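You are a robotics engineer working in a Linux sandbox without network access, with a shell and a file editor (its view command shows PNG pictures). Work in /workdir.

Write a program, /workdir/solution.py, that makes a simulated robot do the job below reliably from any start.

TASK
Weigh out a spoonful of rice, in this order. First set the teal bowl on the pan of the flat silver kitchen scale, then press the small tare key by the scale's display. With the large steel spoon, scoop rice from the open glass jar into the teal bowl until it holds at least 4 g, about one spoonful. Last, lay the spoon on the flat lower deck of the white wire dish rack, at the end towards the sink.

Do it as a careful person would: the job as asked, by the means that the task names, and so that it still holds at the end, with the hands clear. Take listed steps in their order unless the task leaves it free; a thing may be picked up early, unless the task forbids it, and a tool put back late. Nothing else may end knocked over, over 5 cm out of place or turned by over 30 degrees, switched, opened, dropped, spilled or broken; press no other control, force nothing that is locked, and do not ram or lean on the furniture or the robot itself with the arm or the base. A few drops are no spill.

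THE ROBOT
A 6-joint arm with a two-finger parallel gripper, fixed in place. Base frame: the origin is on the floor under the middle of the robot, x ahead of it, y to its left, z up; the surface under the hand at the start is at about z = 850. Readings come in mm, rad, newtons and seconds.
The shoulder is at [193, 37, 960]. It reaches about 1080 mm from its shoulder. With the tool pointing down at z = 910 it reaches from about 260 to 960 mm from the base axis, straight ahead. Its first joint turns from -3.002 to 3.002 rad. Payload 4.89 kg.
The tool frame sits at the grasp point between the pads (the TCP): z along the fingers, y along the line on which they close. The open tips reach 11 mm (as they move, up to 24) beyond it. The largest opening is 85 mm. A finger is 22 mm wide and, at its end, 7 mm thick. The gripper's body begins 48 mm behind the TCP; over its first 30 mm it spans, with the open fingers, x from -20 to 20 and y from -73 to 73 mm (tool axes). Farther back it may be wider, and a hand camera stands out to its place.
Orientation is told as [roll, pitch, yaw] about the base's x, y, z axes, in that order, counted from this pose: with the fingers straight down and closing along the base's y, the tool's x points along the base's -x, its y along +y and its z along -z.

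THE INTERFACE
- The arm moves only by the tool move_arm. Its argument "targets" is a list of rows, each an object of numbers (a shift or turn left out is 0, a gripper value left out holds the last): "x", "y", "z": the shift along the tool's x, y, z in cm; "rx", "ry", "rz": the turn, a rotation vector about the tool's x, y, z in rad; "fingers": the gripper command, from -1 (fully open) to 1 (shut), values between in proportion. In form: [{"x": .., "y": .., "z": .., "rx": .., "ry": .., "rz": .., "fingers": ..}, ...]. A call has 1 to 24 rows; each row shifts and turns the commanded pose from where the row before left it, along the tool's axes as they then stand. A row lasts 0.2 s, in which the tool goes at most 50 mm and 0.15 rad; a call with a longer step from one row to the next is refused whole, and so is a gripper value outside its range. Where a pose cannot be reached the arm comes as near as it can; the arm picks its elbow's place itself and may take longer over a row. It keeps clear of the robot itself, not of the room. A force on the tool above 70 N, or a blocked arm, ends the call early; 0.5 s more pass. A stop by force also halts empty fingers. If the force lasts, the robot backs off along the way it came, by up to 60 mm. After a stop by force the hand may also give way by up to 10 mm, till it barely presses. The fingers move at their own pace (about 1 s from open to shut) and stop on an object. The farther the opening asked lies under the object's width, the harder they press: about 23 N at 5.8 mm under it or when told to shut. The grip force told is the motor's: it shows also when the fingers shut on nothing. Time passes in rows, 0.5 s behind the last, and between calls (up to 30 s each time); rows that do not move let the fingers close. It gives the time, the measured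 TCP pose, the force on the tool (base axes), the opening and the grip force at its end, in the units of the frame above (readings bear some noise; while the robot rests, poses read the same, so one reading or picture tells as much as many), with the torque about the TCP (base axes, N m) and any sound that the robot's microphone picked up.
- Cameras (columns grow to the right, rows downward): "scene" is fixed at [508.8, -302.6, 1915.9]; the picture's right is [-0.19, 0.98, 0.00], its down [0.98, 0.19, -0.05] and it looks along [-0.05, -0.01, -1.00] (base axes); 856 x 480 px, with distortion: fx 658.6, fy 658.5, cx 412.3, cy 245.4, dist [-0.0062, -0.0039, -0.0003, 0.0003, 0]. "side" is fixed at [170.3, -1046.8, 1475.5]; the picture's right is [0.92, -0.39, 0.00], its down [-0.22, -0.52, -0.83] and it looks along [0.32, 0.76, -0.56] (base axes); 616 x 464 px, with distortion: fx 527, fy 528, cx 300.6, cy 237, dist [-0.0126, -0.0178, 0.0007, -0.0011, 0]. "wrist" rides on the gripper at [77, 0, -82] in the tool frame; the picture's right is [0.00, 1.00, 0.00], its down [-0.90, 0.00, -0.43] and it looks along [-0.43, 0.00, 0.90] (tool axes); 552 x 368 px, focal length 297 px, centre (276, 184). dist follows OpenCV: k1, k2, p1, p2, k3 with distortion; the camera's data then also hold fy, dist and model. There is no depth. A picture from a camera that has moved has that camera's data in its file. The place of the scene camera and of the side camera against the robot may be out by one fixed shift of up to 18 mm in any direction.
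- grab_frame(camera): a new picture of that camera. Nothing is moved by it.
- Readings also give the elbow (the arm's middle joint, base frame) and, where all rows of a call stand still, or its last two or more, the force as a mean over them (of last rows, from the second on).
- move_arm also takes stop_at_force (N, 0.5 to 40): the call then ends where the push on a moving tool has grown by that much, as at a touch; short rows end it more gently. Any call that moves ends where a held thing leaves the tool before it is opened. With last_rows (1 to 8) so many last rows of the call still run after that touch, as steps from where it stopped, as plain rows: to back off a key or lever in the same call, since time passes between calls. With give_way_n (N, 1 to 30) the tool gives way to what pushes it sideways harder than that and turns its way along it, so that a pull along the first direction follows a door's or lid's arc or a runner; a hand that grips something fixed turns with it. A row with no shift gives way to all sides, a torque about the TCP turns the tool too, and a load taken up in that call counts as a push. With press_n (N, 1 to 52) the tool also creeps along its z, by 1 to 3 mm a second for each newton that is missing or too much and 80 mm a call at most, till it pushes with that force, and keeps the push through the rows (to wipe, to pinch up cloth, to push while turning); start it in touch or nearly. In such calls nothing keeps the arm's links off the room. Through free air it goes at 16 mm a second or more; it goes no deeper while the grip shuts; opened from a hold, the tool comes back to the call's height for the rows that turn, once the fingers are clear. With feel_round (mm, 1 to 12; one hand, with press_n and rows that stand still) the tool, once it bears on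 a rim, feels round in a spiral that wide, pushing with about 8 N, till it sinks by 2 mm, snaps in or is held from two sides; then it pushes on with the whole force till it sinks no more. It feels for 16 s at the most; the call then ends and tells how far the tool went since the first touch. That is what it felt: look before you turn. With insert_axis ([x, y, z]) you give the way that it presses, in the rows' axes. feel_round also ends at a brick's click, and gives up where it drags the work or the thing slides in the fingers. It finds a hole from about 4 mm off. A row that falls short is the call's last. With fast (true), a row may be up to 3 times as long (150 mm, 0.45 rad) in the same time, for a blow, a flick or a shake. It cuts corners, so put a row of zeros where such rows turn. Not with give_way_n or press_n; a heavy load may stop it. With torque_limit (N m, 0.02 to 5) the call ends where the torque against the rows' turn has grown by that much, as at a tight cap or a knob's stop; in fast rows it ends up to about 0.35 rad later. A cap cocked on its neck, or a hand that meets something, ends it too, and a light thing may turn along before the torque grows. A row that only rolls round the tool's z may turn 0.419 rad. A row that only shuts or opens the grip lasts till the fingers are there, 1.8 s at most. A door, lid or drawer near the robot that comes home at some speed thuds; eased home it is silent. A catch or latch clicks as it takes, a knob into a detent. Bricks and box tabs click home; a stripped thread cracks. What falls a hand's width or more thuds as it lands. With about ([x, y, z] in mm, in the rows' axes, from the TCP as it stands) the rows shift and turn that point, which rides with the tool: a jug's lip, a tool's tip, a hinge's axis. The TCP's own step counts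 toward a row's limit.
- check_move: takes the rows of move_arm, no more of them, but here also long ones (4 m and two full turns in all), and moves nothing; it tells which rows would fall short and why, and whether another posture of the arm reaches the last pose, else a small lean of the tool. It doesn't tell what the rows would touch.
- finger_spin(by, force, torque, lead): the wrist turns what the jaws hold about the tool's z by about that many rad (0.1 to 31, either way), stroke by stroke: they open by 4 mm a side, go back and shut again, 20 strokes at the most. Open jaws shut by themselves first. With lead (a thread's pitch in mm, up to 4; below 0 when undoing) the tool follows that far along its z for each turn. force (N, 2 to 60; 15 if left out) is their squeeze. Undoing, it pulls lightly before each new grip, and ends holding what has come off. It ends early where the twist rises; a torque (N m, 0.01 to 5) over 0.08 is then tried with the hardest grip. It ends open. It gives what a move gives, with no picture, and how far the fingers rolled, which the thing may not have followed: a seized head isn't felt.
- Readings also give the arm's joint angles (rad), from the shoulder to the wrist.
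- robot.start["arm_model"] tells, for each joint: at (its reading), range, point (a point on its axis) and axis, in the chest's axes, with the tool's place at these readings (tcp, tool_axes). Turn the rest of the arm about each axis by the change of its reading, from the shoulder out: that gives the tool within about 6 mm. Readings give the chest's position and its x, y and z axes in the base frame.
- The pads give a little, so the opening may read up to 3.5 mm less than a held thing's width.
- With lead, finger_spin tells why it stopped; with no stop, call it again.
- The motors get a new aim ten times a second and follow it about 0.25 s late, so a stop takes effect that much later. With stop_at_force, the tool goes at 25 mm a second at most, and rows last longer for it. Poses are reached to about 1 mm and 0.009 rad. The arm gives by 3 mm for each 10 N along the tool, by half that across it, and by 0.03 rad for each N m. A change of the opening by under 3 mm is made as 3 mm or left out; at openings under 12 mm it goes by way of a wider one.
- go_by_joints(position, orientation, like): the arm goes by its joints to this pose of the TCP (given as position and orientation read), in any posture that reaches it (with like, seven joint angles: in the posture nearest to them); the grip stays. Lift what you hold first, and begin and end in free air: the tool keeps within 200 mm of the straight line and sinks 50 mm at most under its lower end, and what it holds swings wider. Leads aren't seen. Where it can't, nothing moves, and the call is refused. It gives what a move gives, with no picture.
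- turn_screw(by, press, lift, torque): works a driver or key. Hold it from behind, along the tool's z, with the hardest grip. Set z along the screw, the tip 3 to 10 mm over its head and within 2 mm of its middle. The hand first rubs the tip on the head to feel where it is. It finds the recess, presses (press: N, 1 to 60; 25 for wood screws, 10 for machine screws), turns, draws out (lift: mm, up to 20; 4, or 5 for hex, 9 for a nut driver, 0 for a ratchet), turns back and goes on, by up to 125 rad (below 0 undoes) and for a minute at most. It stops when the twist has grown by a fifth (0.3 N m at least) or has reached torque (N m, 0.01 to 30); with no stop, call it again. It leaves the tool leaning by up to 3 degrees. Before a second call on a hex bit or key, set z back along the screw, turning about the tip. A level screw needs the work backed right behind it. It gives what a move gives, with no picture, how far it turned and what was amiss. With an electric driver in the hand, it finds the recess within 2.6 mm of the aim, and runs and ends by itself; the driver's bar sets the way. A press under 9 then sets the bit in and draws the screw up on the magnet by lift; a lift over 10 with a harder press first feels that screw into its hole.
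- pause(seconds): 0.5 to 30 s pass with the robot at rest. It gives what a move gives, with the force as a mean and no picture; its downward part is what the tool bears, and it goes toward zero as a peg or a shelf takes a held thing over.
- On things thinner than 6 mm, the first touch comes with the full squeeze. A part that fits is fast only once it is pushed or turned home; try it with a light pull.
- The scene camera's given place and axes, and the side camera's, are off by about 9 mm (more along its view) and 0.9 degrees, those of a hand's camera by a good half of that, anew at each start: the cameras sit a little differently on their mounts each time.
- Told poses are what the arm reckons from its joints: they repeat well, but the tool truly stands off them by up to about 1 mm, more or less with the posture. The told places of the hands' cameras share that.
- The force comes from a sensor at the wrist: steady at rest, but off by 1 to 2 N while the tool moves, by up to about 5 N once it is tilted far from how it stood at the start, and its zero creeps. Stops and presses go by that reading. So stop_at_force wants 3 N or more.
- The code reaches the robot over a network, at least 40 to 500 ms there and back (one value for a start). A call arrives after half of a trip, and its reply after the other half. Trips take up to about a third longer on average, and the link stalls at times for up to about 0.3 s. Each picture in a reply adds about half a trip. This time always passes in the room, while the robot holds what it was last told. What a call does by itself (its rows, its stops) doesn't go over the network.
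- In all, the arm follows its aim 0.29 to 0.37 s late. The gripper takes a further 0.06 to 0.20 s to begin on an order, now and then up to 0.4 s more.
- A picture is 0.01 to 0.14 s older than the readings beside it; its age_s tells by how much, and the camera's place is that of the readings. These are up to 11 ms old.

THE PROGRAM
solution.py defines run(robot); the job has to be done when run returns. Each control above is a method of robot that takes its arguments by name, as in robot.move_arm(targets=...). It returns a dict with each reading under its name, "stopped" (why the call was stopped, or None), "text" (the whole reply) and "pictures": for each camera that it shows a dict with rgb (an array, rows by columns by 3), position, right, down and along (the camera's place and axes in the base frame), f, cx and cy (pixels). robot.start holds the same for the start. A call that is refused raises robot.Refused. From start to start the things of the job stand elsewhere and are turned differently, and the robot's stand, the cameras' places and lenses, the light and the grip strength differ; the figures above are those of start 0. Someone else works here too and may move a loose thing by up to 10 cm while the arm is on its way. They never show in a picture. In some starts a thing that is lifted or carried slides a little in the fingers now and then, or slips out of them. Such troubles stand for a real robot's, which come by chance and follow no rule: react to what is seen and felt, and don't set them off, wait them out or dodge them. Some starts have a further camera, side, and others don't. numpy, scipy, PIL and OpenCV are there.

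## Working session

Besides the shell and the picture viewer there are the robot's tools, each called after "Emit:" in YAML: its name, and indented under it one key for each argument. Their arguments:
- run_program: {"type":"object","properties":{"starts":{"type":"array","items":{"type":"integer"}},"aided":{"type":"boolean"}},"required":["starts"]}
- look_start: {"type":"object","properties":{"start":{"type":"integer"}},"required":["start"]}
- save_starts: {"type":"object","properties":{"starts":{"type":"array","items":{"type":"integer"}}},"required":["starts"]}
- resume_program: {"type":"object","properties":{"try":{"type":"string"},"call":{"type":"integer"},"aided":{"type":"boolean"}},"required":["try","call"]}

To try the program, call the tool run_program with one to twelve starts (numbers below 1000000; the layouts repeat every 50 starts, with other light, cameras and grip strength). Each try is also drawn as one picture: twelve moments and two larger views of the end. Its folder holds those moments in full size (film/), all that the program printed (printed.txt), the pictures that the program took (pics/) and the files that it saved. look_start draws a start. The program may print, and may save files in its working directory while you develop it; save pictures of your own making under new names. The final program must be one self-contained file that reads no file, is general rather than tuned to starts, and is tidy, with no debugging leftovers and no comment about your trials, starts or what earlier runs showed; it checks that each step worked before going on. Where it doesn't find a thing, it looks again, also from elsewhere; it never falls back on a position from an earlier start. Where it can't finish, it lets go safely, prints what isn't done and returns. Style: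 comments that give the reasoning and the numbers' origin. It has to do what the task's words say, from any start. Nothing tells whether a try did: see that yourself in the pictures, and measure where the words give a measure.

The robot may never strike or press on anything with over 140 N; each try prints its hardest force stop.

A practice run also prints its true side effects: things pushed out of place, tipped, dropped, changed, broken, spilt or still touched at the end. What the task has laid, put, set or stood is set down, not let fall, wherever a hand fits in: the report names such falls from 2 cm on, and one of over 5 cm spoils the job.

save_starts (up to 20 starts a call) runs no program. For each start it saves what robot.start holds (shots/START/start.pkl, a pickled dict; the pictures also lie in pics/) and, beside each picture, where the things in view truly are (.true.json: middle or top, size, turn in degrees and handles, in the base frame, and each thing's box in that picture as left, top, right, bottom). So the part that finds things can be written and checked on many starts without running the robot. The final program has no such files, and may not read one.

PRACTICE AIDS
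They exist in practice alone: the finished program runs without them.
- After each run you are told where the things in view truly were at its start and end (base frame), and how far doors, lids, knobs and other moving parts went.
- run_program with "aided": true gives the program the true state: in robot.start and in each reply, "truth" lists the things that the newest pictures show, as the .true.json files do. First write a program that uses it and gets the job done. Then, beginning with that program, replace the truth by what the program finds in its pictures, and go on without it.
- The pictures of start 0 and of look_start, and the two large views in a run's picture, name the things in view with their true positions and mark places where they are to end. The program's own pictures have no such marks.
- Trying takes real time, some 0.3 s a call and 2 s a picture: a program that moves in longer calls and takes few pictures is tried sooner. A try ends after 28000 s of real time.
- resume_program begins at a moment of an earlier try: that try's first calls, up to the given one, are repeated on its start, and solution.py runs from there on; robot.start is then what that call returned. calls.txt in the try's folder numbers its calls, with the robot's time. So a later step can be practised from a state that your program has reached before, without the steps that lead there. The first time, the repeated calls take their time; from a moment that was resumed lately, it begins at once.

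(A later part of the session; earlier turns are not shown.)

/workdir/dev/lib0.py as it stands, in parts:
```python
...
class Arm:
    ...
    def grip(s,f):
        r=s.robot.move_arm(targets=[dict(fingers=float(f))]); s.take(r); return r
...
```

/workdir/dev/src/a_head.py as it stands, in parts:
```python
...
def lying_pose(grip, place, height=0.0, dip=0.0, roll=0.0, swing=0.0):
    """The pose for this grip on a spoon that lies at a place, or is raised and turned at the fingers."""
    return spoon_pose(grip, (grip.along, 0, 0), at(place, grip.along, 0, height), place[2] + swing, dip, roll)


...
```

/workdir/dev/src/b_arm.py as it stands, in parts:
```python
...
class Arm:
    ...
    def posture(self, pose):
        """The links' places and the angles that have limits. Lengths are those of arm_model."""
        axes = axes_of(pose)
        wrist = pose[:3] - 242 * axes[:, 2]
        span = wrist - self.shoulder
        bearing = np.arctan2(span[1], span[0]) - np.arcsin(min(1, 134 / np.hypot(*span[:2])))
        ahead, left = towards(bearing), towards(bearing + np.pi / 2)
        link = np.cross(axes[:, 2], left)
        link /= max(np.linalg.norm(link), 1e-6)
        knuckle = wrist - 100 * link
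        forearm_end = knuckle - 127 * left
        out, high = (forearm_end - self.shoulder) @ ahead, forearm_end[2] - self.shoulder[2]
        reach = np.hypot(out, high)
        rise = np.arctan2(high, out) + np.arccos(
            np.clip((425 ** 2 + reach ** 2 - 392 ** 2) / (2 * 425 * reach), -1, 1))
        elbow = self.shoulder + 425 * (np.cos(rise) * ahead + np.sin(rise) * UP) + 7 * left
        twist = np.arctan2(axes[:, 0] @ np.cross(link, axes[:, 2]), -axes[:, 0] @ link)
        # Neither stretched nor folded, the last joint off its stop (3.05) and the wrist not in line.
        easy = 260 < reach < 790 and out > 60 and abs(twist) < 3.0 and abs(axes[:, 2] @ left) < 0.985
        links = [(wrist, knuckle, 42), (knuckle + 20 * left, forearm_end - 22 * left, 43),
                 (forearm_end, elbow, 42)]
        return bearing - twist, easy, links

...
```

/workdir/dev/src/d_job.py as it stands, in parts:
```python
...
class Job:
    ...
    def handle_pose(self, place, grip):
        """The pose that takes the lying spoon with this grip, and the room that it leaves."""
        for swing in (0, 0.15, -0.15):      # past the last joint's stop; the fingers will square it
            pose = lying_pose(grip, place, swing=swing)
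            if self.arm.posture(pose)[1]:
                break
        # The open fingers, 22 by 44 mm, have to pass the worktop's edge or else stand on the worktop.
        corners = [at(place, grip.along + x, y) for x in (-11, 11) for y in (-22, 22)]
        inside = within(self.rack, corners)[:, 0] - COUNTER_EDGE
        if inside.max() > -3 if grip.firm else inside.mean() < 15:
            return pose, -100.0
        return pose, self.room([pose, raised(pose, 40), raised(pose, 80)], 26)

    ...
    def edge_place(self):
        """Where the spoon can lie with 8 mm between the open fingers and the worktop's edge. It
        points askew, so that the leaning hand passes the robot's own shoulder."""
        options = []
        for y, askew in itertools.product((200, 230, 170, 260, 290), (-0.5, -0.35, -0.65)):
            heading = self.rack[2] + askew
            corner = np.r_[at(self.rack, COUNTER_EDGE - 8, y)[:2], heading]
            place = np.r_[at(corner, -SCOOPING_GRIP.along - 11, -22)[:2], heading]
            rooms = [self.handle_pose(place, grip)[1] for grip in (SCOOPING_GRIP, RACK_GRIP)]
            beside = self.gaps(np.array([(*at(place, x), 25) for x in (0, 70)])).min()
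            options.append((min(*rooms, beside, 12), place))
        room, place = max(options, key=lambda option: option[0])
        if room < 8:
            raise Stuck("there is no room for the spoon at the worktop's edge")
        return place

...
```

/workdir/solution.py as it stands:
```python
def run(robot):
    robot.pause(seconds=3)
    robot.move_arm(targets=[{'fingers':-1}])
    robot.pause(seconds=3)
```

```bash
cd /workdir/dev && sed -n 420,540p src/d_job.py; cat src/c_eye.py
```

```text
            before = vessel.place
            if not self.travel(self.lip_poses(vessel, heading, [first])[0], **pace):
                return None
            self.look()
            seated = self.grip_seen()
            if not self.sees(vessel):
                self.search(vessel)
            elif seated and apart(vessel.place, before) < 6:
                return heading
            if not self.holding():
                return None
        raise Stuck("the spoon and the %s can't be seen together" % vessel.name)

    def scoop(self, deeper):
        """Bring up a spoonful. False if that has to be begun anew."""
        arm = self.arm
        through = [(ahead, height - deeper, dip + 0.4 * deeper) for ahead, height, dip in THROUGH_RICE[:3]]
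        way = INTO_JAR + through + THROUGH_RICE[3:] + OUT_OF_JAR
        heading = self.come_over(self.jar, OVER_JAR, way, step=30)
        if heading is None:
            return False
        poses = self.lip_poses(self.jar, heading, way)
        # Grains that jam give short peaks of 8 N and more, so only a harder push counts as a hit.
        if (arm.move(poses[0], step=15) and not arm.touch(poses[1], 5, 5)
                and arm.move(*poses[2:-1], step=5, turn=0.05, stop_at_force=20) and arm.move(poses[-1], step=10)):
            self.look()
            return self.grip_seen() or self.holding()
        if self.holding():              # it met the glass: back to the jar's middle and straight up
            origin, axes = seat_of(self.grip)
            lip = arm.pose[:3] + axes_of(arm.pose) @ (origin + axes @ LIP)
            ahead, _, dip = INTO_JAR[0]
            arm.move(*self.lip_poses(self.jar, heading, [(ahead, max(lip[2] - COUNTER, 90), dip), INTO_JAR[0]]),
                     step=6, turn=0.06)
        return False

    def pour(self):
        heading = self.come_over(self.bowl, POURING[0], POURING, step=15, turn=0.05)
        if heading is not None:
            poses = self.lip_poses(self.bowl, heading, POURING)
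            if self.arm.move(*poses, step=12, turn=0.08):
                self.arm.move(raised(poses[-1], 100), step=25)

    def fit_to_scoop(self):
        """Whether the spoon is held much as it was taken for scooping."""
        return (self.holding() and self.taken == SCOOPING_GRIP and -0.1 < self.grip.lean - self.taken.lean < 0.2
                and abs(self.grip.along - self.taken.along) < 8)

    def fill_bowl(self):
        grams, deeper = 0, 0
        for _ in range(12):
            if not self.fit_to_scoop():
                self.hold_spoon(SCOOPING_GRIP)
            if self.scoop(deeper):
                self.pour()
                before, grams = grams, self.read_scale()
                print('The scale shows %d g.' % grams)
                if grams >= GRAMS_WANTED:
                    return
                if grams <= before:
                    deeper = min(deeper + 4, 12)
        raise Stuck('too little rice came up')

    # ---- putting away

    def place_on_deck(self):
        """Across the wires, so that nothing slips between them, and where the hand has most room.
        The spoon's bowl rests on the deck, the finger tips stay 6 mm over it, and the hand leans
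        away from the upper tier."""
        options = []
        for y, x, askew in itertools.product((0, -8, 8, -16), (-8, 0, -16), (-0.95, -0.8)):
            place = np.r_[at(self.rack, x, y)[:2], self.rack[2] + askew]
            pose = lying_pose(self.taken, place, DECK_HEIGHT + 15, dip=0.11, roll=0.2)
            options.append((self.room([raised(pose, h) for h in (0, 40, 80, 130)], 24, load=True), place, pose))
        room, place, pose = max(options, key=lambda option: min(option[0], 18))
        if room < 5:
            raise Stuck('there is no room for the hand in the rack')
        return place, pose

    def rack_spoon(self):
        arm = self.arm
        for _ in range(3):
            self.hold_spoon(RACK_GRIP)
            if self.lay_spoon(*self.place_on_deck(), hover=150):
                self.look()
                arm.move(raised(arm.pose, 90), step=20)
                self.look()
                self.look_at(at(self.rack, -20, 0, DECK_HEIGHT), 400, 0, -0.2)
                return
        raise Stuck('the spoon would not get into the rack')

    def let_go(self):
        """Put down what the hand holds, on the worktop if it can, else on whatever is below."""
        arm = self.arm
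        try:
            if self.holding() and self.held is self.spoon:
                self.lay_on_edge()
            elif self.held:
                self.put_bowl(self.bowl_foot(self.bowl.place))
        except (Stuck, self.robot.Refused):
            arm.touch(raised(arm.pose, COUNTER - arm.pose[2]), 4, 5)
            self.held = None
            arm.open_to(30)
        arm.move(raised(arm.pose, max(0, COUNTER + 220 - arm.pose[2])), step=15)


def run(robot):
    job = Job(robot)
    steps = [('looking round', job.survey), ('setting the bowl on the scale', job.set_bowl),
             ('taring', job.tare), ('scooping the rice', job.fill_bowl),
             ('laying the spoon in the rack', job.rack_spoon)]
    for done, (_, step) in enumerate(steps):
        try:
            step()
        except (Stuck, robot.Refused) as trouble:
            job.let_go()
            print('Not done: %s (%s).' % (', '.join(name for name, _ in steps[done:]), trouble))
            return
    print('Done.')

# ---------------------------------------------------------------- outlines

# Differences of logarithms don't depend on a camera's gain or colour cast. These weigh the
# logarithms of red, green and blue so that a faint but clear edge comes to about 1.
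LIGHT = np.array([1.5, 1.5, 1.5])
WARM = np.array([7.0, 0.0, -7.0])       # wood against steel
GREEN = np.array([-12.0, 24.0, -12.0])  # the display against steel
TEAL = np.array([-7.0, 7.0, 0.0])       # the bowl's rim against wood and white
YELLOW = np.array([-2.0, 9.0, -7.0])    # the jar's ring against wood and rice
ANY = np.zeros(3)                       # steel mirrors whatever is around it


def outline(corners, count, colour):
    """Evenly spread probes on a line through corners (x, y, z). Each holds its place, the line's
    direction, and the colour that grows towards its left (the inside, going anticlockwise)."""
    corners = np.asarray(corners, float)
    run = np.r_[0, np.cumsum(np.linalg.norm(np.diff(corners, axis=0), axis=1))]
    marks = (np.arange(count) + 0.5) * run[-1] / count
    points, ahead = (np.array([np.interp(m, run, c) for c in corners.T]).T for m in (marks, marks + 0.01))
    return np.c_[points, (ahead - points) / 0.01, np.tile(colour, (count, 1))]


def oval(x, y, z, long, wide, start=0.0, end=2 * np.pi):
    return [(x + long * np.cos(a), y + wide * np.sin(a), z) for a in np.linspace(start, end, 60)]


def oblong(x, y, z, long, wide, corner=0.1):
    corners = [p for k, (i, j) in enumerate(((1, 1), (-1, 1), (-1, -1), (1, -1))) for p in oval(
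        x + i * (long - corner), y + j * (wide - corner), z, corner, corner, k * np.pi / 2, (k + 1) * np.pi / 2)]
    return corners + corners[:1]


def colourless(parts):
    return [np.c_[part[:, :6], 0 * part[:, 6:]] for part in parts]


def ring(height, inner, outer, colour):
    return [outline(oval(0, 0, height, r, r), 48, c) for r, c in ((inner, -colour), (outer, colour))]


def wire(start, end, count, radius):
    (x, y, z), (u, v, w) = start, end
    side = radius * np.array([v - y, x - u, 0]) / np.hypot(u - x, v - y)
    return np.vstack([outline([start + side, end + side], count, 2 * LIGHT),
                      outline([end - side, start - side], count, 2 * LIGHT)])


# The things as they look, part by part; the sizes are those that suit many pictures best.
SCALE = [outline(oblong(-17.6, 0, 16.5, 110.3, 85.5, 20), 60, -WARM),
         outline(oblong(*DISPLAY_AT, 18.6, 12.4, 30), 40, GREEN),
         outline(oval(*KEY_AT, 19, 9, 9), 20, -LIGHT)]
BOWL = ring(57.8, 64.3, 68.5, TEAL)
JAR = ring(132, 34.1, 38.4, YELLOW)
SPOON = [outline(oval(67.2, 0, 7, 28.2, 20.1, -2.9, 2.9), 44, -WARM),
         outline([(39, 4.4, 3), (25, 3.1, 3), (-94.7, 7, 3), (-94.7, 0, 3)], 30, -WARM),
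         outline([(-94.7, 0, 3), (-94.7, -7, 3), (25, -3.1, 3), (39, -4.4, 3)], 30, -WARM)]
HANDLE_END = outline([(-94, 4, 3), (-94, -4, 3)], 10, ANY)
LID = [outline(oval(0, 0, 15, 38, 38), 48, YELLOW)]
RACK = [np.vstack([wire((x, -200, 51), (x, 95, 51), 4, 2.7) for x in 86.4 - 22.7 * np.arange(9)]),    # deck
        np.vstack([wire((-110, y, 48), (60, y, 48), 10, 2.5) for y in (-0.6, -200.5)]),     # its cross wires
        wire((-139.6, -300, 152), (-139.6, 95, 152), 16, 3.2),                              # the rim's front
        wire((-120, 114.7, 152), (190, 114.7, 152), 24, 3.2)]                               # and its side

# The display's digits, from close-up pictures; a character is 1.45 mm square.
DIGITS = np.float32([[' .+#'.find(ink) for ink in row[1:]] for row in '''\
|   .    |        |   ..   |   ..   |        |        |    .   |        |   ..   |   ..   |
| .###+. |  +##.  | +####. | +####. |   .##+ |.###### | .+###. |+######.| +####. | .###+. |
| ##..#+ | +###.  |.##.+## |.#+.+## |   +##+ |.#+.... | +#+.## |.....##.|.#+..## |.##..#+ |
|.#+  +#.|.+ +#.  |.+.  ##.|.+.  +#.|  .#+#+ |.#+     |.#+  .  |    .#+ |+#+  ##.|.#.  +#.|
|.#.  +#.|   +#.  |    .## |    .#+ |  ++.#+ |.#++++  |+#....  |    +#. |.#+ .#+ |.#.  +#.|
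|+#.  +#.|   +#.  |   .+#. |  .##+  | ++ .#+ |.#####+ |+#####+ |   .#+  | .###+. |.#+ .+#.|
|+#.  +#.|   +#.  |  .##+  |  .++#+ |.#. .#+ |...  +#.|+#+  +#.|   ##   |.#+..#+ | +#####.|
|.#.  +#.|   +#.  | .##.   |     +#.|+#+++#+.|     +#+|.#.  +#.|  .#+   |+#.  +#.|  .. +#.|
|.#+  +# |   +#.  |.##.    |++.  +#.|++++###+|.+.  +#.|.#+  +#.|  +#.   |+#.  +#.| ..  +#.|
| +#++#+ | ..##+..|+##++++.|.##++##.|    .#+ |.#+++#+ | +#++## |  +#.   |.#+..##.|.##++#+ |
|  +##+  |.+#####+|+######.| .+##+. |    .#+ | .+##+. |  +##+. |  ++.   | .+##+. | .+##+  |
|        |        |        |        |        |        |        |        |        |        |'''.split('\n')
]).reshape(12, 10, 9)[..., :8].swapaxes(0, 1)


# ---------------------------------------------------------------- seeing

class View:
    """A picture of the wrist camera."""

    def __init__(self, picture, opening, mount):
        self.rgb, self.opening = picture['rgb'], opening
        self.lens = np.array([(picture['f'], 0, picture['cx']), (0, picture['f'], picture['cy']), (0, 0, 1)])
        self.told = np.array(picture['position']), np.array([picture[k] for k in ('right', 'down', 'along')]).T
        self.remount(mount)

    def remount(self, mount):
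        """Correct the camera's told place by a shift and a turn along its own axes."""
        self.position = self.told[0] + self.told[1] @ mount[:3]
        self.axes = self.told[1] @ Rotation.from_rotvec(mount[3:]).as_matrix()
        tool_axes = self.told[1] @ CAMERA_AXES.T
        self.tool = self.told[0] - tool_axes @ CAMERA_AT, tool_axes
        self.blurred = {}
        hidden = np.zeros(self.rgb.shape[:2], np.uint8)
        half = self.opening / 2
        for side in (-1, 1):            # each finger, and the links behind it
            for ends in ([(12, half - 1, half + 9, 26 - half / 4), (14, half - 1, half + 18, -30)],
                         [(20, half + 2, half + 27, -18 - half / 4), (22, half / 2, 78, -55)]):
                corners = [(i * x, side * y, z) for x, *ys, z in ends for y in ys for i in (-1, 1)]
                pixels = self.pixels(self.tool[0] + corners @ tool_axes.T)
                cv2.fillConvexPoly(hidden, cv2.convexHull(pixels.round().astype(np.int32)), 1)
        self.hidden = hidden > 0

    def pixels(self, points):
        rays = (points - self.position) @ self.axes @ self.lens.T
        return rays[..., :2] / rays[..., 2:]

    def colours(self, blur):
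        """The logarithms of the colours, NaN where the hand hides the view."""
        if blur not in self.blurred:
            self.blurred[blur] = cv2.GaussianBlur(np.log(self.rgb.astype(np.float32) + 8), (0, 0), blur)
            self.blurred[blur][self.hidden] = np.nan
        return self.blurred[blur]

    def votes(self, shape, trials, blur, plane):
        """How well each probe of a shape meets its edge, from -1 to 1, for each trial. A trial is
        a place (x, y, heading) in a plane (origin, axes), a height and a slope along the shape."""
        x, y, heading, lift, slope = np.float32(trials).T[..., None]
        cos, sin = np.cos(heading), np.sin(heading)
        matrix = np.float32(self.lens @ self.axes.T @ np.c_[plane[1], plane[0] - self.position])

        def seen(points, whole):
            a, b, c = np.float32(points).T
            spot = cos * a - sin * b + whole * x, sin * a + cos * b + whole * y, c + slope * a + whole * lift
            return np.array([m[0] * spot[0] + m[1] * spot[1] + m[2] * spot[2] + whole * m[3] for m in matrix])

        rays, along = seen(shape[:, :3], 1), seen(shape[:, 3:6], 0)
        middle = rays[:2] / np.maximum(rays[2], 1)
        along = along[:2] - middle * along[2]
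        along *= 1.5 * blur / (np.hypot(*along) + 1e-6)
        across = np.array([along[1], -along[0]])

        def change(way):
            ahead, behind = (cv2.remap(self.colours(blur), *(middle + s * way), cv2.INTER_LINEAR,
                                       borderValue=(np.nan,) * 3) for s in (1, -1))
            return ahead - behind

        if shape[:, 6:].any():
            return bounded(np.einsum('tpc,pc->tp', change(across), np.float32(shape[:, 6:])))
        # With no colour given any edge will do, but not a speckle that changes along it as well.
        edge, speckle = (np.linalg.norm(change(way) @ np.float32([2 * LIGHT, WARM]).T, axis=2)
                         for way in (across, along))
        return (edge - speckle) / (1 + edge + speckle)


def bounded(step):
    return step / (1 + np.abs(step))


WORKTOP = COUNTER * UP, np.eye(3)


def grid(*values):
    """Trials with all combinations of these values; those left out are 0."""
    columns = np.meshgrid(*map(np.float32, values + (0,) * (5 - len(values))), indexing='ij')
    return np.stack(columns, axis=-1).reshape(-1, 5)


def around(middle, reach, step):
    return middle + np.arange(-reach, reach + step / 2, step)


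def fit(views, parts, trials, steps, blur, plane=WORKTOP, doubts=(0, 0, 0, 0, 0)):
    """The trial that suits the pictures best, refined; its mean vote and that of its weakest part."""
    shape = np.vstack(parts)

    def score(trials, blur, probes=shape, share=0.6):
        """Probes out of sight count against a trial only once less than a share is in sight."""
        scores = []
        for first in range(0, len(trials), 2000):
            votes = np.hstack([view.votes(probes, trials[first:first + 2000], blur, plane) for view in views])
            seen = np.isfinite(votes)
            scores.append(np.sum(votes, axis=1, where=seen) / np.maximum(seen.sum(axis=1), share * seen.shape[1]))
        return np.concatenate(scores) - np.square(trials) @ doubts

    if len(trials) > 20000:
        trials = trials[np.argsort(-score(trials, blur, shape[::7]))[:20000]]
    best = trials[np.argsort(-score(trials, blur))[:30]]
    random = np.random.default_rng(0)
    for k in range(14):                 # each of the best climbs by ever smaller steps
        cloud = best[:, None] + 0.6 * 0.85 ** k * np.multiply(steps, random.normal(size=(len(best), 16, 5)))
        cloud[:, 0] = best
        scores = score(cloud.reshape(-1, 5), blur if k < 4 else 1.0).reshape(len(best), -1)
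        best = cloud[np.arange(len(best)), scores.argmax(axis=1)]
    best = best[scores.max(axis=1).argmax()]
    ways = np.diag(steps)[np.nonzero(steps)]
    best += minimize(lambda shift: -score([best + shift @ ways], 1.0)[0], np.zeros(len(ways)), method='Nelder-Mead',
                     options={'initial_simplex': 0.2 * np.eye(len(ways) + 1, len(ways)), 'xatol': 0.01}).x @ ways
    return best, score([best], 1.0)[0], min(score([best], 1.0, part, 0.4)[0] for part in parts)


def calibrated(views):
    """The camera's true seat: the shift and turn that make the rays to the same speck of wood,
    tile or rice from different views meet."""
    specks = []
    for view in views:
        grey = cv2.createCLAHE(3, (6, 4)).apply(cv2.cvtColor(view.rgb, cv2.COLOR_RGB2GRAY))
        free = cv2.erode(np.uint8(~view.hidden), np.ones((31, 31), np.uint8))
        points, looks = cv2.SIFT_create(contrastThreshold=0.02).detectAndCompute(grey, free)
        rays = np.array([(*point.pt, 1) for point in points]) @ np.linalg.inv(view.lens).T
        specks.append((rays / np.linalg.norm(rays, axis=1)[:, None], looks))
    pairs = [(i, j, specks[i][0][m.queryIdx], specks[j][0][m.trainIdx])
             for i, j in itertools.combinations(range(len(views)), 2)
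             for m, runner_up in cv2.BFMatcher().knnMatch(specks[i][1], specks[j][1], k=2)
             if m.distance < 0.8 * runner_up.distance]
    first, second, rays_first, rays_second = map(np.array, zip(*pairs))
    places, axes = (np.array(told) for told in zip(*(view.told for view in views)))

    def misses(mount):
        """By how many pixels the rays of each pair miss each other, and if they meet in the room."""
        true_axes, true_places = axes @ Rotation.from_rotvec(mount[3:]).as_matrix(), places + axes @ mount[:3]
        a = np.einsum('nij,nj->ni', true_axes[first], rays_first)
        b = np.einsum('nij,nj->ni', true_axes[second], rays_second)
        normal, base = np.cross(a, b), true_places[second] - true_places[first]
        square = np.sum(normal ** 2, axis=1)
        depths = np.array([np.sum(np.cross(base, ray) * normal, axis=1) / square for ray in (b, a)])
        miss = np.sum(base * normal, axis=1) / np.sqrt(square) / np.hypot(*depths) * views[0].lens[0, 0]
        return miss, np.all((100 < depths) & (depths < 2000), axis=0) & (square > 0.003)

    mount = np.zeros(6)
    miss, sound = misses(mount)
    sound &= np.abs(miss) < 12
    usual = np.repeat([10, 0.015], 3)   # about twice the errors that the description gives
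    for tolerance in (3, 1, 0.4):
        mount = least_squares(lambda m: np.r_[misses(m)[0][sound], 0.3 * m / usual], mount,
                              loss='cauchy', f_scale=tolerance, x_scale=usual).x
    if np.sum(np.abs(misses(mount)[0][sound]) < 1) < 60:
        raise Stuck('the pictures have too little in common')
    return mount


class Thing:
    """Something loose on the worktop, and the place (x, y, heading) where it was last seen.
    The least score lies between those of the thing itself and of anything else in the room."""

    def __init__(self, name, parts, least_score, turns=False, heights=(0.0,)):
        self.name, self.parts, self.least_score = name, parts, least_score
        self.turns, self.heights = turns, heights
        self.place = None

    def spot(self, view, rack=None, reach=np.inf, slack=0.0):
        """Find it within some reach of its last place. Slack lets its height be a little off."""
        blur = 2.5 if self.turns else 1.5
        rows, columns = view.hidden.shape
        pixels = grid(np.arange(-40, columns + 40, 1.7 * blur), np.arange(-40, rows + 40, 1.7 * blur), 1)[:, :3]
        rays = pixels @ np.linalg.inv(view.lens).T @ view.axes.T
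        rays = rays[rays[:, 2] < -0.3]
        trials = []
        for height in self.heights:
            depths = (COUNTER + height + self.parts[0][0, 2] - view.position[2]) / rays[:, 2:]
            spots = view.position + depths * rays
            if self.place is not None:
                spots = spots[np.hypot(*(spots[:, :2] - self.place[:2]).T) < reach]
            if rack is not None and not height:     # door handles and the rack's feet look like spoons
                x, y, _ = within(rack, spots).T
                spots = spots[(x > COUNTER_EDGE - 10) & ((x < -170) | (np.abs(y + 100) > 240))]
            trials.append(np.c_[spots[:, :2], np.tile((0, height, 0), (len(spots), 1))])
        trials = np.float32(np.vstack(trials))
        if not len(trials):
            return False
        if self.turns:
            trials = (trials[:, None] + grid(0, 0, np.arange(64) * np.pi / 32)).reshape(-1, 5)
        step = 1.7 * blur * np.median(depths) / view.lens[0, 0]
        found, mean, weakest = fit([view], self.parts, trials, (step, step, 0.08 * self.turns, slack, 0), blur)
        # Just where it was before, a part may be out of sight, or mirror the wood around it.
        unmoved = self.place is not None and apart(found, self.place) < 5
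        if (mean if unmoved else weakest) < self.least_score:
            return False
        self.place = np.array(found[:3], float)
        return True


def find_in_hand(view, grip):
    """The grip as it is now, and a score: the spoon may slide out a little, and pivot between the pads."""
    tcp, tool_axes = view.tool
    origin, axes = (tool_axes @ part for part in seat_of(grip))
    # Going back along the smooth handle, the first edge is its end; later ones lie behind it.
    slides = np.arange(14, -4, -0.25)
    votes = view.votes(HANDLE_END, grid(slides), 1.0, (tcp + origin, axes)).mean(axis=1)
    peaks = (votes[:-1] > 0.25) & (votes[:-1] > votes[1:])
    along = grip.along - (slides[peaks.argmax()] if peaks.any() else 0)
    on_edge = turned(roll=np.pi / 2)    # this makes the pads' plane that of the trials
    parts = [np.c_[(part[:, :3] - (along, 0, 0)) @ on_edge, part[:, 3:6] @ on_edge, part[:, 6:]]
             for part in colourless([SPOON[0], np.vstack(SPOON[1:])])]
    trials = grid(0, 0, around(-0.12, 0.38, 0.004), (-1, 0, 1))
    found, _, score = fit([view], parts, trials, (0, 0, 0.004, 0.5, 0.005), 1.5,
                          (tcp + origin + grip.along * axes[:, 0], axes @ on_edge), doubts=(0, 0, 0.2, 0.005, 50))
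    return grip._replace(lean=grip.lean - float(found[2]), along=along), score


def read_display(view, scale):
    """The grams shown, or None. The text is centred: digits 11.6 mm apart, then ' g', as wide as
    1.6 digits. Three digits are set 5 % smaller."""
    trials = grid(around(scale[0], 8, 1), around(scale[1], 8, 1), scale[2])
    scale = fit([view], SCALE[1:], trials, (1, 1, 0.005, 0, 0), 1.5)[0]
    patterns = [cv2.resize(digit, None, fx=3, fy=3, interpolation=cv2.INTER_CUBIC) for digit in DIGITS]
    rows, columns = np.mgrid[-20:20, -15:15] * 1.45 / 3 + 0.24          # with some play all round
    for count, size in ((3, 0.95), (2, 1.0), (1, 1.0)):
        likeness = []
        for k in range(count):
            up, right = 2 - rows, columns + 11.6 * (k + 0.5 - (count + 1.6) / 2)
            cell = at(scale, *DISPLAY_AT, 18.6) + size * np.dstack([up, -right, 0 * up]) @ turned(yaw=scale[2]).T
            ink = -np.float32(cv2.remap(view.rgb[..., 1], np.float32(view.pixels(cell)), None, cv2.INTER_CUBIC))
            likeness.append([cv2.matchTemplate(ink, pattern, cv2.TM_CCOEFF_NORMED).max() for pattern in patterns])
        if np.max(likeness, axis=1).min() > 0.84:
            return int(''.join(map(str, np.argmax(likeness, axis=1))))
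    return None
```

```bash
cd /workdir/dev && cat fake.py; cat wrap.py; cat harness.py; cat src/c_stub.py; cat mk.sh
```

```text
"""Logic and kinematics check with a stand-in robot: no physics, truth instead of pictures."""
import pickle,json,glob,sys,inspect,numpy as np,main as M,io,contextlib,collections
from main import *
def truth(s):
    T={}
    for f in glob.glob(f'/workdir/shots/{s}/**/*.true.json',recursive=True):
        d=json.load(open(f)); d=d if isinstance(d,list) else d.get('things',d)
        for t in d:
            if t['name']=='dish rack' and 'top' not in t: continue
            T[t['name']]=t
    return T
class Fake:
    class Refused(Exception): pass
    def __init__(s,k,rng,shift):
        s.start=pickle.load(open(f'/workdir/shots/{k}/start.pkl','rb')); T=truth(k); s.rng=rng
        s.pose=np.r_[s.start['position'],s.start['orientation']]; s.opening=85; s.t=0; s.grams=0; s.held=None; s.droop=0
        sc=np.r_[T['kitchen scale pan']['top'][:2],np.radians(T['kitchen scale pan']['yaw']+90)]; s.rack=np.r_[at(sc,295,248)[:2],sc[2]]
        g=lambda n,d:np.r_[T[n]['centre'][:2],np.radians(T[n]['yaw']) if n=='spoon' else 0] if n in T else np.r_[at(sc,*d)[:2],0]
        s.P={'scale':sc,'teal bowl':g('bowl',(-40,590)),'jar':g('rice jar',(0,180)),'lid':g('lid',(91,310)),'spoon':g('spoon',(-60,320))}
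        s.moved=None
        if shift:
            for _ in range(200):
                n=rng.choice(['teal bowl','jar','spoon']); old=s.P[n].copy(); s.P[n]=old+rng.uniform(50,100)*towards(rng.uniform(0,7))
                if s.valid(): s.moved=n,within(sc,at(s.P[n]))[:2].round(); break
                s.P[n]=old
        s.low=(99,'')
    def valid(s):
        sc=s.P['scale']; D={'teal bowl':[(0,68)],'jar':[(0,45)],'lid':[(0,39)],'spoon':[(-88,7),(-45,7),(0,7),(67,25)]}
        B={n:[(within(sc,at(s.P[n],x))[:2],r) for x,r in v] for n,v in D.items()}
        for n,v in B.items():
            for p,r in v:
                if n!='lid' and (p[0]<-150+r*0.6 or p[0]>145-r or p[1]<88+r or p[1]>740-r or (p[1]>380-r and p[0]>40-r*0.6)): return False
                if any(np.linalg.norm(p-q)<r+u+3 for m,w in B.items() if m!=n for q,u in w): return False
        return True
    def reply(s,stopped=None): return dict(position=s.pose[:3],orientation=s.pose[3:],opening=s.opening,stopped=stopped)
    def move_arm(s,targets,**kw):
        who=[f.function for f in inspect.stack(0)[1:7]]; s.t+=0.7
        for r in targets:
            if 'fingers' in r:
                s.opening=(1-r['fingers'])*42.5; s.t+=1
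                if s.held and s.opening>20:
                    if s.held=='spoon': s.P['spoon']=s.job.spoon.place.copy()
                    else: s.P[s.held]=s.job.bowl.place.copy()
                    s.held=None; s.droop=0
                if s.opening<1 and 'take_bowl' in who: s.held='teal bowl'; s.opening=5
                if s.opening<1 and 'take_spoon' in who: s.held='spoon'; s.opening=12
                continue
            R=axes_of(s.pose); d=np.array([r[k] for k in 'xyz'])*10; w=[r[k] for k in('rx','ry','rz')]
            assert np.linalg.norm(d)<=50 and np.linalg.norm(w)<=0.15
            s.pose=pose_with(R@Rotation.from_rotvec(w).as_matrix(),np.zeros(3),s.pose[:3]+R@d); s.t+=max(0.2,np.linalg.norm(d)/25*('stop_at_force' in kw))
            if s.job.rack is not None:
                g=s.job.room([s.pose],ignore=s.job.bowl if 'take_bowl' in who or 'put_bowl' in who else None)
                if g<s.low[0]: s.low=(round(g),'/'.join(who[::-1][-5:-1]))
            if s.held=='spoon' and s.rng.random()<0.008: s.droop+=0.06
            h=s.pose[:3]+axes_of(s.pose)@HEEL
            if 'touch' in who and 'take_spoon' in who and h[2]<850.7 and within(s.rack,h)[0]>-450: return s.reply('touch')
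        if 'pour' in who and 'travel' not in who: s.grams+=0.6
        return s.reply()
    def grab_frame(s,camera):
        R=axes_of(s.pose); A=R@CAMERA_AXES; s.t+=0.3
        return {'pictures':{'wrist':dict(rgb=np.zeros((368,552,3),np.uint8),f=296.7,cx=276,cy=184,position=s.pose[:3]+R@CAMERA_AT,right=A[:,0],down=A[:,1],along=A[:,2])}}
def trial(k,seed):
    F=Fake(k,np.random.default_rng(seed*100+k),seed>0); log=collections.Counter()
    def spot(self,view,rack=None,reach=np.inf,slack=0):
        p=F.P[self.name]; t=np.r_[p,18*(self.name=='teal bowl' and flat_distance(p,F.P['scale'])<30),0]
        vis=[np.isfinite(view.votes(q,t[None],1.0,WORKTOP)).mean() for q in self.parts]
        if (min(vis)<0.3 and not(self.place is not None and apart(p,self.place)<5)) or np.mean(vis)<0.5 or (self.place is not None and flat_distance(p,self.place)>reach): log['miss '+self.name]+=1; return False
        self.place=p.copy(); return True
    Thing.spot=spot; M.calibrated=lambda v:np.zeros(6); M.fit=lambda *a,**k:(np.r_[F.rack,0,0],1,1)
    M.read_display=lambda v,sc:int(F.grams); M.find_in_hand=lambda v,g:(g._replace(lean=F.job.taken[0]+F.droop),1)
    init=Job.__init__
    def ini(self,r): init(self,r); F.job=self
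    Job.__init__=ini; ts=Job.take_spoon
    def take(self,g): log['take']+=1; return ts(self,g)
    bw=Job.best_way
    def best(self,w,wanted,droop=0.0):
        r=bw(self,w,wanted,droop); log['noway%d'%wanted]+=r is None; return r
    Job.best_way=best; Job.take_spoon=take; o=io.StringIO()
    with contextlib.redirect_stdout(o): M.run(F)
    Job.__init__=init; Job.take_spoon=ts; Job.best_way=bw
    print(k,seed,F.moved,o.getvalue().split('\n')[-2],round(F.t),F.low,dict(+log),flush=True)
if __name__=='__main__':
    for seed in eval(sys.argv[1]):
        for k in eval(sys.argv[2]): trial(k,seed)
import sys; sys.path.insert(0,'/workdir/dev')
import main,harness
def run(robot): harness.go(robot,main.run)
"""Development wrapper: logs every call with the truth and the pictures."""
import pickle,cv2,numpy as np,inspect,time,traceback
class Spy:
    def __init__(s,robot):
        s.r=robot; s.start=robot.start; s.Refused=robot.Refused; s.log=[]; s.truth={}; s.clicked=False; s.n=0
        s.rec('start',{},robot.start)
    def rec(s,name,kw,r):
        for t in r.get('truth') or []: s.truth[t['name']+(' body' if t['name']=='dish rack' and 'top' not in t else '')]=t
        if r.get('heard') and 'click' in str(r['heard']): s.clicked=True
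        tag='/'.join(f.function for f in inspect.stack()[::-1] if f.filename.endswith(('main.py','solution.py','main_019.py','exp_deep.py')) and f.function not in('run','<listcomp>','<lambda>'))
        e={k:v for k,v in r.items() if k not in('pictures','truth','text','arm_model')}
        e.update(n=s.n,name=name,tag=tag,truth={k:v for k,v in s.truth.items() if k in('bowl','spoon','rice jar','kitchen scale pan','dish rack','dish rack body','lid','kitchen scale tare button')},fresh=[t['name'] for t in r.get('truth') or []],rows=len(kw.get('targets',())),opt={k:v for k,v in kw.items() if k!='targets'})
        c=(r.get('pictures') or {}).get('wrist')
        if c is not None and name!='move_arm': e['cam']=dict({k:v for k,v in c.items() if k!='rgb'},png=cv2.imencode('.png',c['rgb'])[1].tobytes())
        s.log.append(e); s.n+=1
        if r.get('heard') and 'click' not in str(r['heard']): print('HEARD',r['heard'],tag,e['n'])
        if r.get('stopped') and 'stop_at_force' not in kw: print('STOP',e['n'],tag,str(r['stopped'])[:150])
    def __getattr__(s,name):
        def f(**kw):
            r=getattr(s.r,name)(**kw); s.rec(name,kw,r); return r
        return f
    def save(s): pickle.dump(s.log,open('log.pkl','wb'))
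def go(robot,run):
    s=Spy(robot); t=time.time()
    try: run(s)
    except Exception: print(traceback.format_exc()[-900:])
    s.save(); print('calls',s.n,'pics',sum('cam' in e for e in s.log),'t',s.log[-1].get('time_s'),'real',round(time.time()-t))
def load(f):
    L=pickle.load(open(f,'rb'))
    for e in L:
        if 'cam' in e: e['cam']['rgb']=cv2.imdecode(np.frombuffer(e['cam'].pop('png'),np.uint8),1)
    return L

class Eye:
    """Truth stub."""
    def __init__(s, robot, arm): s.robot, s.arm = robot, arm
    def look(s):
        s.last = s.robot.grab_frame(camera='wrist'); return s.last
    def T(s, n): return s.robot.truth.get(n)
    def calibrate(s, views): pass
    def find_scale(s, view, near=None):
        t = s.T('kitchen scale pan'); return None if t is None else np.r_[t['top'][:2], np.radians(t['yaw'] + 90)]
    def find_rack(s, views, near):
        t = s.T('dish rack'); return None if t is None else np.r_[t['top'][:2], np.radians(t['yaw'] + 90)]
    def find_jar(s, view, near=None, keep=False):
        t = s.T('rice jar'); return None if t is None else np.array(t['centre'][:2])
    def find_bowl(s, view, near=None):
        t = s.T('bowl'); return None if t is None else np.array(t['centre'][:2])
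    def find_spoon(s, view, near=None):
        t = s.T('spoon'); return None if t is None else np.r_[t['centre'][:2], np.radians(t['yaw'])]
    def find_in_hand(s, view, held, seat): return seat
    def read_display(s, view, scale):
        return 0 if s.robot.clicked else 260

cd /workdir/dev/src && cat a_head.py b_arm.py c_eye.py d_job.py > ../main.py
```

```bash
cd /workdir/dev && python3 - <<'E'
import re
p='src/b_arm.py'; s=open(p).read()
s=s.replace("easy = 260 < reach < 790","easy = 210 < reach < 790")
open(p,'w').write(s)
p='src/d_job.py'; s=open(p).read()
s=s.replace("""        for swing in (0, 0.15, -0.15):      # past the last joint's stop; the fingers will square it
            pose = lying_pose(grip, place, swing=swing)
            if self.arm.posture(pose)[1]:
                break""","""        for swing in (0, 0.15, -0.15):      # past the last joint's stop; the fingers will square it
            pose = lying_pose(grip, place, swing=swing)
            if grip.firm or self.arm.posture(pose)[1]:
                break""")
s=s.replace("itertools.product((200, 230, 170, 260, 290), (-0.5, -0.35, -0.65))","itertools.product((280, 250, 310, 220, 190), (-0.5, -0.35, -0.65))")
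open(p,'w').write(s)
E
sh mk.sh; (time python3 fake.py "[0]" "range(10)" > o1.txt 2>&1) & python3 fake.py "[0]" "range(10,20)" > o2.txt 2>&1; wait; cat o1.txt o2.txt
```

```text
0 0 None Done. 328 (-3, 'trial/run/tare/touch') {'miss scale': 1, 'miss spoon': 1, 'miss jar': 1, 'take': 3}
1 0 None Done. 348 (-3, 'trial/run/tare/touch') {'miss scale': 1, 'miss spoon': 1, 'take': 4}
2 0 None Done. 320 (-3, 'trial/run/tare/touch') {'miss scale': 2, 'miss spoon': 1, 'take': 3}
3 0 None Done. 330 (-3, 'trial/run/tare/touch') {'miss scale': 1, 'miss spoon': 1, 'miss jar': 1, 'take': 3}
4 0 None Done. 347 (-3, 'trial/run/tare/touch') {'miss scale': 1, 'miss spoon': 1, 'take': 4}
5 0 None Done. 348 (-3, 'trial/run/tare/touch') {'miss scale': 2, 'miss spoon': 1, 'miss jar': 1, 'take': 4}
6 0 None Done. 328 (-3, 'trial/run/tare/touch') {'miss scale': 2, 'miss spoon': 1, 'miss jar': 1, 'take': 3}
7 0 None Done. 322 (-3, 'trial/run/tare/touch') {'miss scale': 1, 'miss spoon': 1, 'miss jar': 1, 'take': 3}
8 0 None Done. 320 (-3, 'trial/run/tare/touch') {'miss scale': 1, 'miss spoon': 1, 'take': 3}
9 0 None Done. 321 (-3, 'trial/run/tare/touch') {'miss scale': 2, 'miss spoon': 1, 'take': 3}
10 0 None Done. 346 (-3, 'trial/run/tare/touch') {'miss scale': 1, 'miss spoon': 1, 'take': 4}
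11 0 None Done. 320 (-3, 'trial/run/tare/touch') {'miss scale': 1, 'miss spoon': 1, 'miss jar': 1, 'take': 3}
12 0 None Done. 346 (-3, 'trial/run/tare/touch') {'miss scale': 1, 'miss spoon': 1, 'miss jar': 1, 'take': 4}
13 0 None Done. 359 (-3, 'trial/run/tare/touch') {'miss scale': 2, 'miss spoon': 1, 'take': 4}
14 0 None Done. 348 (-3, 'trial/run/tare/touch') {'miss scale': 2, 'miss spoon': 1, 'take': 4}
15 0 None Done. 327 (-3, 'trial/run/tare/touch') {'miss scale': 3, 'miss spoon': 1, 'take': 3}
16 0 None Done. 347 (-3, 'trial/run/tare/touch') {'miss scale': 1, 'miss spoon': 1, 'take': 4}
17 0 None Done. 345 (-3, 'trial/run/tare/touch') {'miss scale': 1, 'miss spoon': 1, 'miss jar': 1, 'take': 4}
18 0 None Done. 346 (-3, 'trial/run/tare/touch') {'miss scale': 1, 'miss spoon': 1, 'take': 4}
19 0 None Done. 321 (-3, 'trial/run/tare/touch') {'miss scale': 1, 'miss spoon': 1, 'take': 3}
real	0m29.523s
user	0m28.911s
sys	0m0.363s
```

```bash
cd /workdir/dev && cp wrap.py ../solution.py && (python3 fake.py "[1,2]" "range(10)" > o1.txt 2>&1 & python3 fake.py "[1,2]" "range(10,20)" > o2.txt 2>&1; wait; cat o1.txt o2.txt | grep -v "Done. [0-9]* (-3" | cut -c1-250)
```

```text
(no output)
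```

Emit:
run_program:
  starts: [4,9]
  aided: true

```text
start 4: the program ran to its end; ended at 504 s after 243 calls; force stops 0; side effects: none; picture: runs/023_start4/film.png
truly, at the start (base frame, mm): bowl middle [591.0, -130.0, 880.0], turned -118.0 degrees; kitchen scale pan top [218.0, -536.0, 868.0], turned -140.0 degrees; kitchen scale tare button middle [109.0, -491.0, 869.0], slid to -0.0 (shut 0.0, open 2.0); spoon middle [431.0, -229.0, 853.0], turned -140.0 degrees; rice jar middle [321.0, -369.0, 924.0], turned 175.0 degrees; dish rack top [597.0, -603.0, 901.0], turned -140.0 degrees; hob power key middle [96.0, -622.0, 856.0], slid to -0.0 (shut 0.0, open 2.0); back ring key middle [54.0, -657.0, 856.0], slid to -0.0 (shut 0.0, open 2.0); kitchen scale middle [206.0, -522.0, 859.0], turned -140.0 degrees; front ring key middle [12.0, -692.0, 856.0], slid to -0.0 (shut 0.0, open 2.0); hob minus key middle [-30.0, -727.0, 856.0], slid to -0.0 (shut 0.0, open 2.0); hob plus key middle [-72.0, -763.0, 856.0], slid to -0.0 (shut 0.0, open 2.0)
truly, at the end (base frame, mm): bowl middle [219.0, -534.0, 898.0], turned -126.0 degrees; kitchen scale pan top [218.0, -536.0, 868.0], turned -140.0 degrees; kitchen scale tare button middle [109.0, -491.0, 869.0], slid to -0.0 (shut 0.0, open 2.0); spoon middle [506.0, -129.0, 853.0], turned -79.0 degrees; rice jar middle [321.0, -369.0, 924.0], turned 175.0 degrees; dish rack top [597.0, -603.0, 901.0], turned -140.0 degrees; lid middle [514.0, -408.0, 858.0], turned 130.0 degrees
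truly, parts that move: kitchen scale tare button slides from 0 (shut) to 2 (open) mm: -0 at the start, -0 to 2 on the way, -0 at the end; hob power key slides from 0 (shut) to 2 (open) mm: -0 at the start, -0 to -0 on the way, -0 at the end; back ring key slides from 0 (shut) to 2 (open) mm: -0 at the start, -0 to -0 on the way, -0 at the end; front ring key slides from 0 (shut) to 2 (open) mm: -0 at the start, -0 to -0 on the way, -0 at the end; hob minus key slides from 0 (shut) to 2 (open) mm: -0 at the start, -0 to -0 on the way, -0 at the end; hob plus key slides from 0 (shut) to 2 (open) mm: -0 at the start, -0 to -0 on the way, -0 at the end; tap spout turns from -28 (shut) to 28 (open) degrees: 0 at the start, 0 to 0 on the way, 0 at the end; kitchen tap turns from 0 (shut) to 28 (open) degrees: -0 at the start, -0 to -0 on the way, -0 at the end
STOP 62 fill_bowl/hold_spoon/lay_on_edge/slide_spoon/move stopped in row 7: the held thing left the tool; the commanded pose is now the measured one
The scale shows 0 g.
The scale shows 2 g.
The scale shows 3 g.
The scale shows 5 g.
Not done: laying the spoon in the rack (the spoon would not stay in the fingers).
calls 244 pics 82 t 503.7 real 1566

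start 9: the program ran to its end; ended at 446 s after 194 calls; force stops 0; side effects: none; picture: runs/023_start9/film.png
truly, at the start (base frame, mm): bowl middle [617.0, -239.0, 880.0], turned -37.0 degrees; kitchen scale pan top [217.0, -619.0, 868.0], turned -138.0 degrees; kitchen scale tare button middle [107.0, -578.0, 869.0], slid to -0.0 (shut 0.0, open 2.0); spoon middle [458.0, -343.0, 853.0], turned -162.0 degrees; rice jar middle [375.0, -554.0, 924.0], turned 94.0 degrees; dish rack top [598.0, -675.0, 901.0], turned -138.0 degrees; lid middle [510.0, -482.0, 858.0], turned 132.0 degrees
truly, at the end (base frame, mm): bowl middle [218.0, -619.0, 898.0], turned -37.0 degrees; kitchen scale pan top [217.0, -619.0, 868.0], turned -138.0 degrees; kitchen scale tare button middle [107.0, -578.0, 869.0], slid to -0.0 (shut 0.0, open 2.0); spoon middle [490.0, -201.0, 853.0], turned -77.0 degrees; rice jar middle [375.0, -554.0, 924.0], turned 94.0 degrees; dish rack top [598.0, -675.0, 901.0], turned -138.0 degrees; lid middle [510.0, -482.0, 858.0], turned 132.0 degrees
truly, parts that move: kitchen scale tare button slides from 0 (shut) to 2 (open) mm: -0 at the start, -0 to 1.6 on the way, -0 at the end; hob power key slides from 0 (shut) to 2 (open) mm: -0 at the start, -0 to -0 on the way, -0 at the end; back ring key slides from 0 (shut) to 2 (open) mm: -0 at the start, -0 to -0 on the way, -0 at the end; front ring key slides from 0 (shut) to 2 (open) mm: -0 at the start, -0 to -0 on the way, -0 at the end; hob minus key slides from 0 (shut) to 2 (open) mm: -0 at the start, -0 to -0 on the way, -0 at the end; tap spout turns from -28 (shut) to 28 (open) degrees: 0 at the start, 0 to 0 on the way, 0 at the end; kitchen tap turns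 from 0 (shut) to 28 (open) degrees: -0 at the start, -0 to -0 on the way, -0 at the end; left sink cupboard door turns from 0 (shut) to 88 (open) degrees: 0 at the start, 0 to 0 on the way, 0 at the end
The scale shows 0 g.
The scale shows 2 g.
The scale shows 3 g.
The scale shows 4 g.
The scale shows 5 g.
Not done: laying the spoon in the rack (the spoon would not stay in the fingers).
calls 195 pics 67 t 446.4 real 1575
```

```bash
cd /workdir/dev && wc -l o1.txt o2.txt; cat ll.py; python3 ll.py ../runs/023_start9 160 195 | cut -c1-220
```

```text
  20 o1.txt
  20 o2.txt
  40 total
import sys,numpy as np,harness,main as M
def show(f,a=0,b=9999,pics=False):
    L=harness.load(f+'/log.pkl'); T=L[-1]['truth']
    rack=np.r_[T['dish rack']['top'][:2],np.radians(T['dish rack']['yaw']+90)]
    for e in L[a:b]:
        if 'position' not in e:
            if pics: print(e['n'],e['tag'],'PIC')
            continue
        s=e['truth'].get('spoon'); 
        print(e['n'],e['tag'].replace('/move',''),e['time_s'],M.within(rack,e['position']).round(),'o',e['opening'],'F',e['wrist_force'],'S' if e['stopped'] else '', 'spoon',(M.within(rack,s['centre']).round(),round(s['yaw']-np.degrees(rack[2])),s['tilt']) if s else '')
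if __name__=='__main__': show(sys.argv[1],int(sys.argv[2]),int(sys.argv[3]),True)
160 rack_spoon/hold_spoon/search/look PIC
161 rack_spoon/hold_spoon/take_spoon/open_to 359.0 [-376.  237.  275.] o 26.7 F [-0.7, 0.8, 0.4]  spoon (array([-425.,  237.,    3.]), -29, 0)
162 rack_spoon/hold_spoon/take_spoon/close_in/travel 364.6 [-480.  271.   65.] o 26.7 F [0.1, 0.4, 0.9]  spoon (array([-425.,  237.,    3.]), -29, 0)
163 rack_spoon/hold_spoon/take_spoon/close_in/look PIC
164 rack_spoon/hold_spoon/look PIC
165 rack_spoon/hold_spoon/search/travel 372.1 [-377.  236.  276.] o 26.7 F [-0.6, 0.7, 0.9]  spoon (array([-425.,  237.,    3.]), -29, 0)
166 rack_spoon/hold_spoon/search/look PIC
167 rack_spoon/hold_spoon/take_spoon/open_to 374.4 [-377.  236.  276.] o 26.7 F [-0.5, 0.6, 0.9]  spoon (array([-425.,  237.,    3.]), -29, 0)
168 rack_spoon/hold_spoon/take_spoon/close_in/travel 380.0 [-480.  271.   67.] o 26.7 F [-0.5, 0.4, 0.9]  spoon (array([-425.,  237.,    3.]), -29, 0)
169 rack_spoon/hold_spoon/take_spoon/close_in/look PIC
170 rack_spoon/hold_spoon/look PIC
171 rack_spoon/hold_spoon/search/travel 387.6 [-375.  236.  275.] o 26.7 F [-0.8, 0.3, 0.9]  spoon (array([-425.,  237.,    3.]), -29, 0)
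172 rack_spoon/hold_spoon/search/look PIC
173 rack_spoon/hold_spoon/take_spoon/open_to 389.9 [-375.  236.  275.] o 26.7 F [-0.6, 0.3, 0.7]  spoon (array([-425.,  237.,    3.]), -29, 0)
174 rack_spoon/hold_spoon/take_spoon/close_in/travel 395.5 [-481.  269.   65.] o 26.7 F [-0.4, 0.2, 1.5]  spoon (array([-425.,  237.,    3.]), -29, 0)
175 rack_spoon/hold_spoon/take_spoon/close_in/look PIC
176 rack_spoon/hold_spoon/look PIC
177 rack_spoon/hold_spoon/search/travel 403.1 [-375.  236.  275.] o 26.7 F [-0.7, 0.5, 0.8]  spoon (array([-425.,  237.,    3.]), -29, 0)
178 rack_spoon/hold_spoon/search/look PIC
179 rack_spoon/hold_spoon/take_spoon/open_to 405.4 [-375.  236.  275.] o 26.7 F [-0.9, 0.7, 0.9]  spoon (array([-425.,  237.,    3.]), -29, 0)
180 rack_spoon/hold_spoon/take_spoon/close_in/travel 411.0 [-480.  270.   65.] o 26.7 F [-1.2, -0.1, 1.0]  spoon (array([-425.,  237.,    3.]), -29, 0)
181 rack_spoon/hold_spoon/take_spoon/close_in/look PIC
182 rack_spoon/hold_spoon/look PIC
183 rack_spoon/hold_spoon/search/travel 418.6 [-376.  237.  275.] o 26.7 F [-0.8, 0.7, 0.6]  spoon (array([-425.,  237.,    3.]), -29, 0)
184 rack_spoon/hold_spoon/search/look PIC
185 rack_spoon/hold_spoon/take_spoon/open_to 420.9 [-376.  237.  275.] o 26.7 F [-0.8, 0.7, 0.7]  spoon (array([-425.,  237.,    3.]), -29, 0)
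186 rack_spoon/hold_spoon/take_spoon/close_in/travel 426.5 [-481.  271.   66.] o 26.7 F [-0.4, 0.0, 1.2]  spoon (array([-425.,  237.,    3.]), -29, 0)
187 rack_spoon/hold_spoon/take_spoon/close_in/look PIC
188 rack_spoon/hold_spoon/look PIC
189 rack_spoon/hold_spoon/search/travel 434.3 [-377.  237.  275.] o 26.7 F [-0.8, 1.2, 1.1]  spoon (array([-425.,  237.,    3.]), -29, 0)
190 rack_spoon/hold_spoon/search/look PIC
191 rack_spoon/hold_spoon/take_spoon/open_to 436.6 [-377.  237.  275.] o 26.7 F [-0.5, 0.9, 1.1]  spoon (array([-425.,  237.,    3.]), -29, 0)
192 rack_spoon/hold_spoon/take_spoon/close_in/travel 442.2 [-481.  267.   66.] o 26.7 F [-0.4, 0.1, 1.1]  spoon (array([-425.,  237.,    3.]), -29, 0)
193 rack_spoon/hold_spoon/take_spoon/close_in/look PIC
194 let_go 446.4 [-481.  267.  220.] o 26.7 F [-0.2, 0.6, 0.6]  spoon (array([-425.,  237.,    3.]), -29, 0)
```

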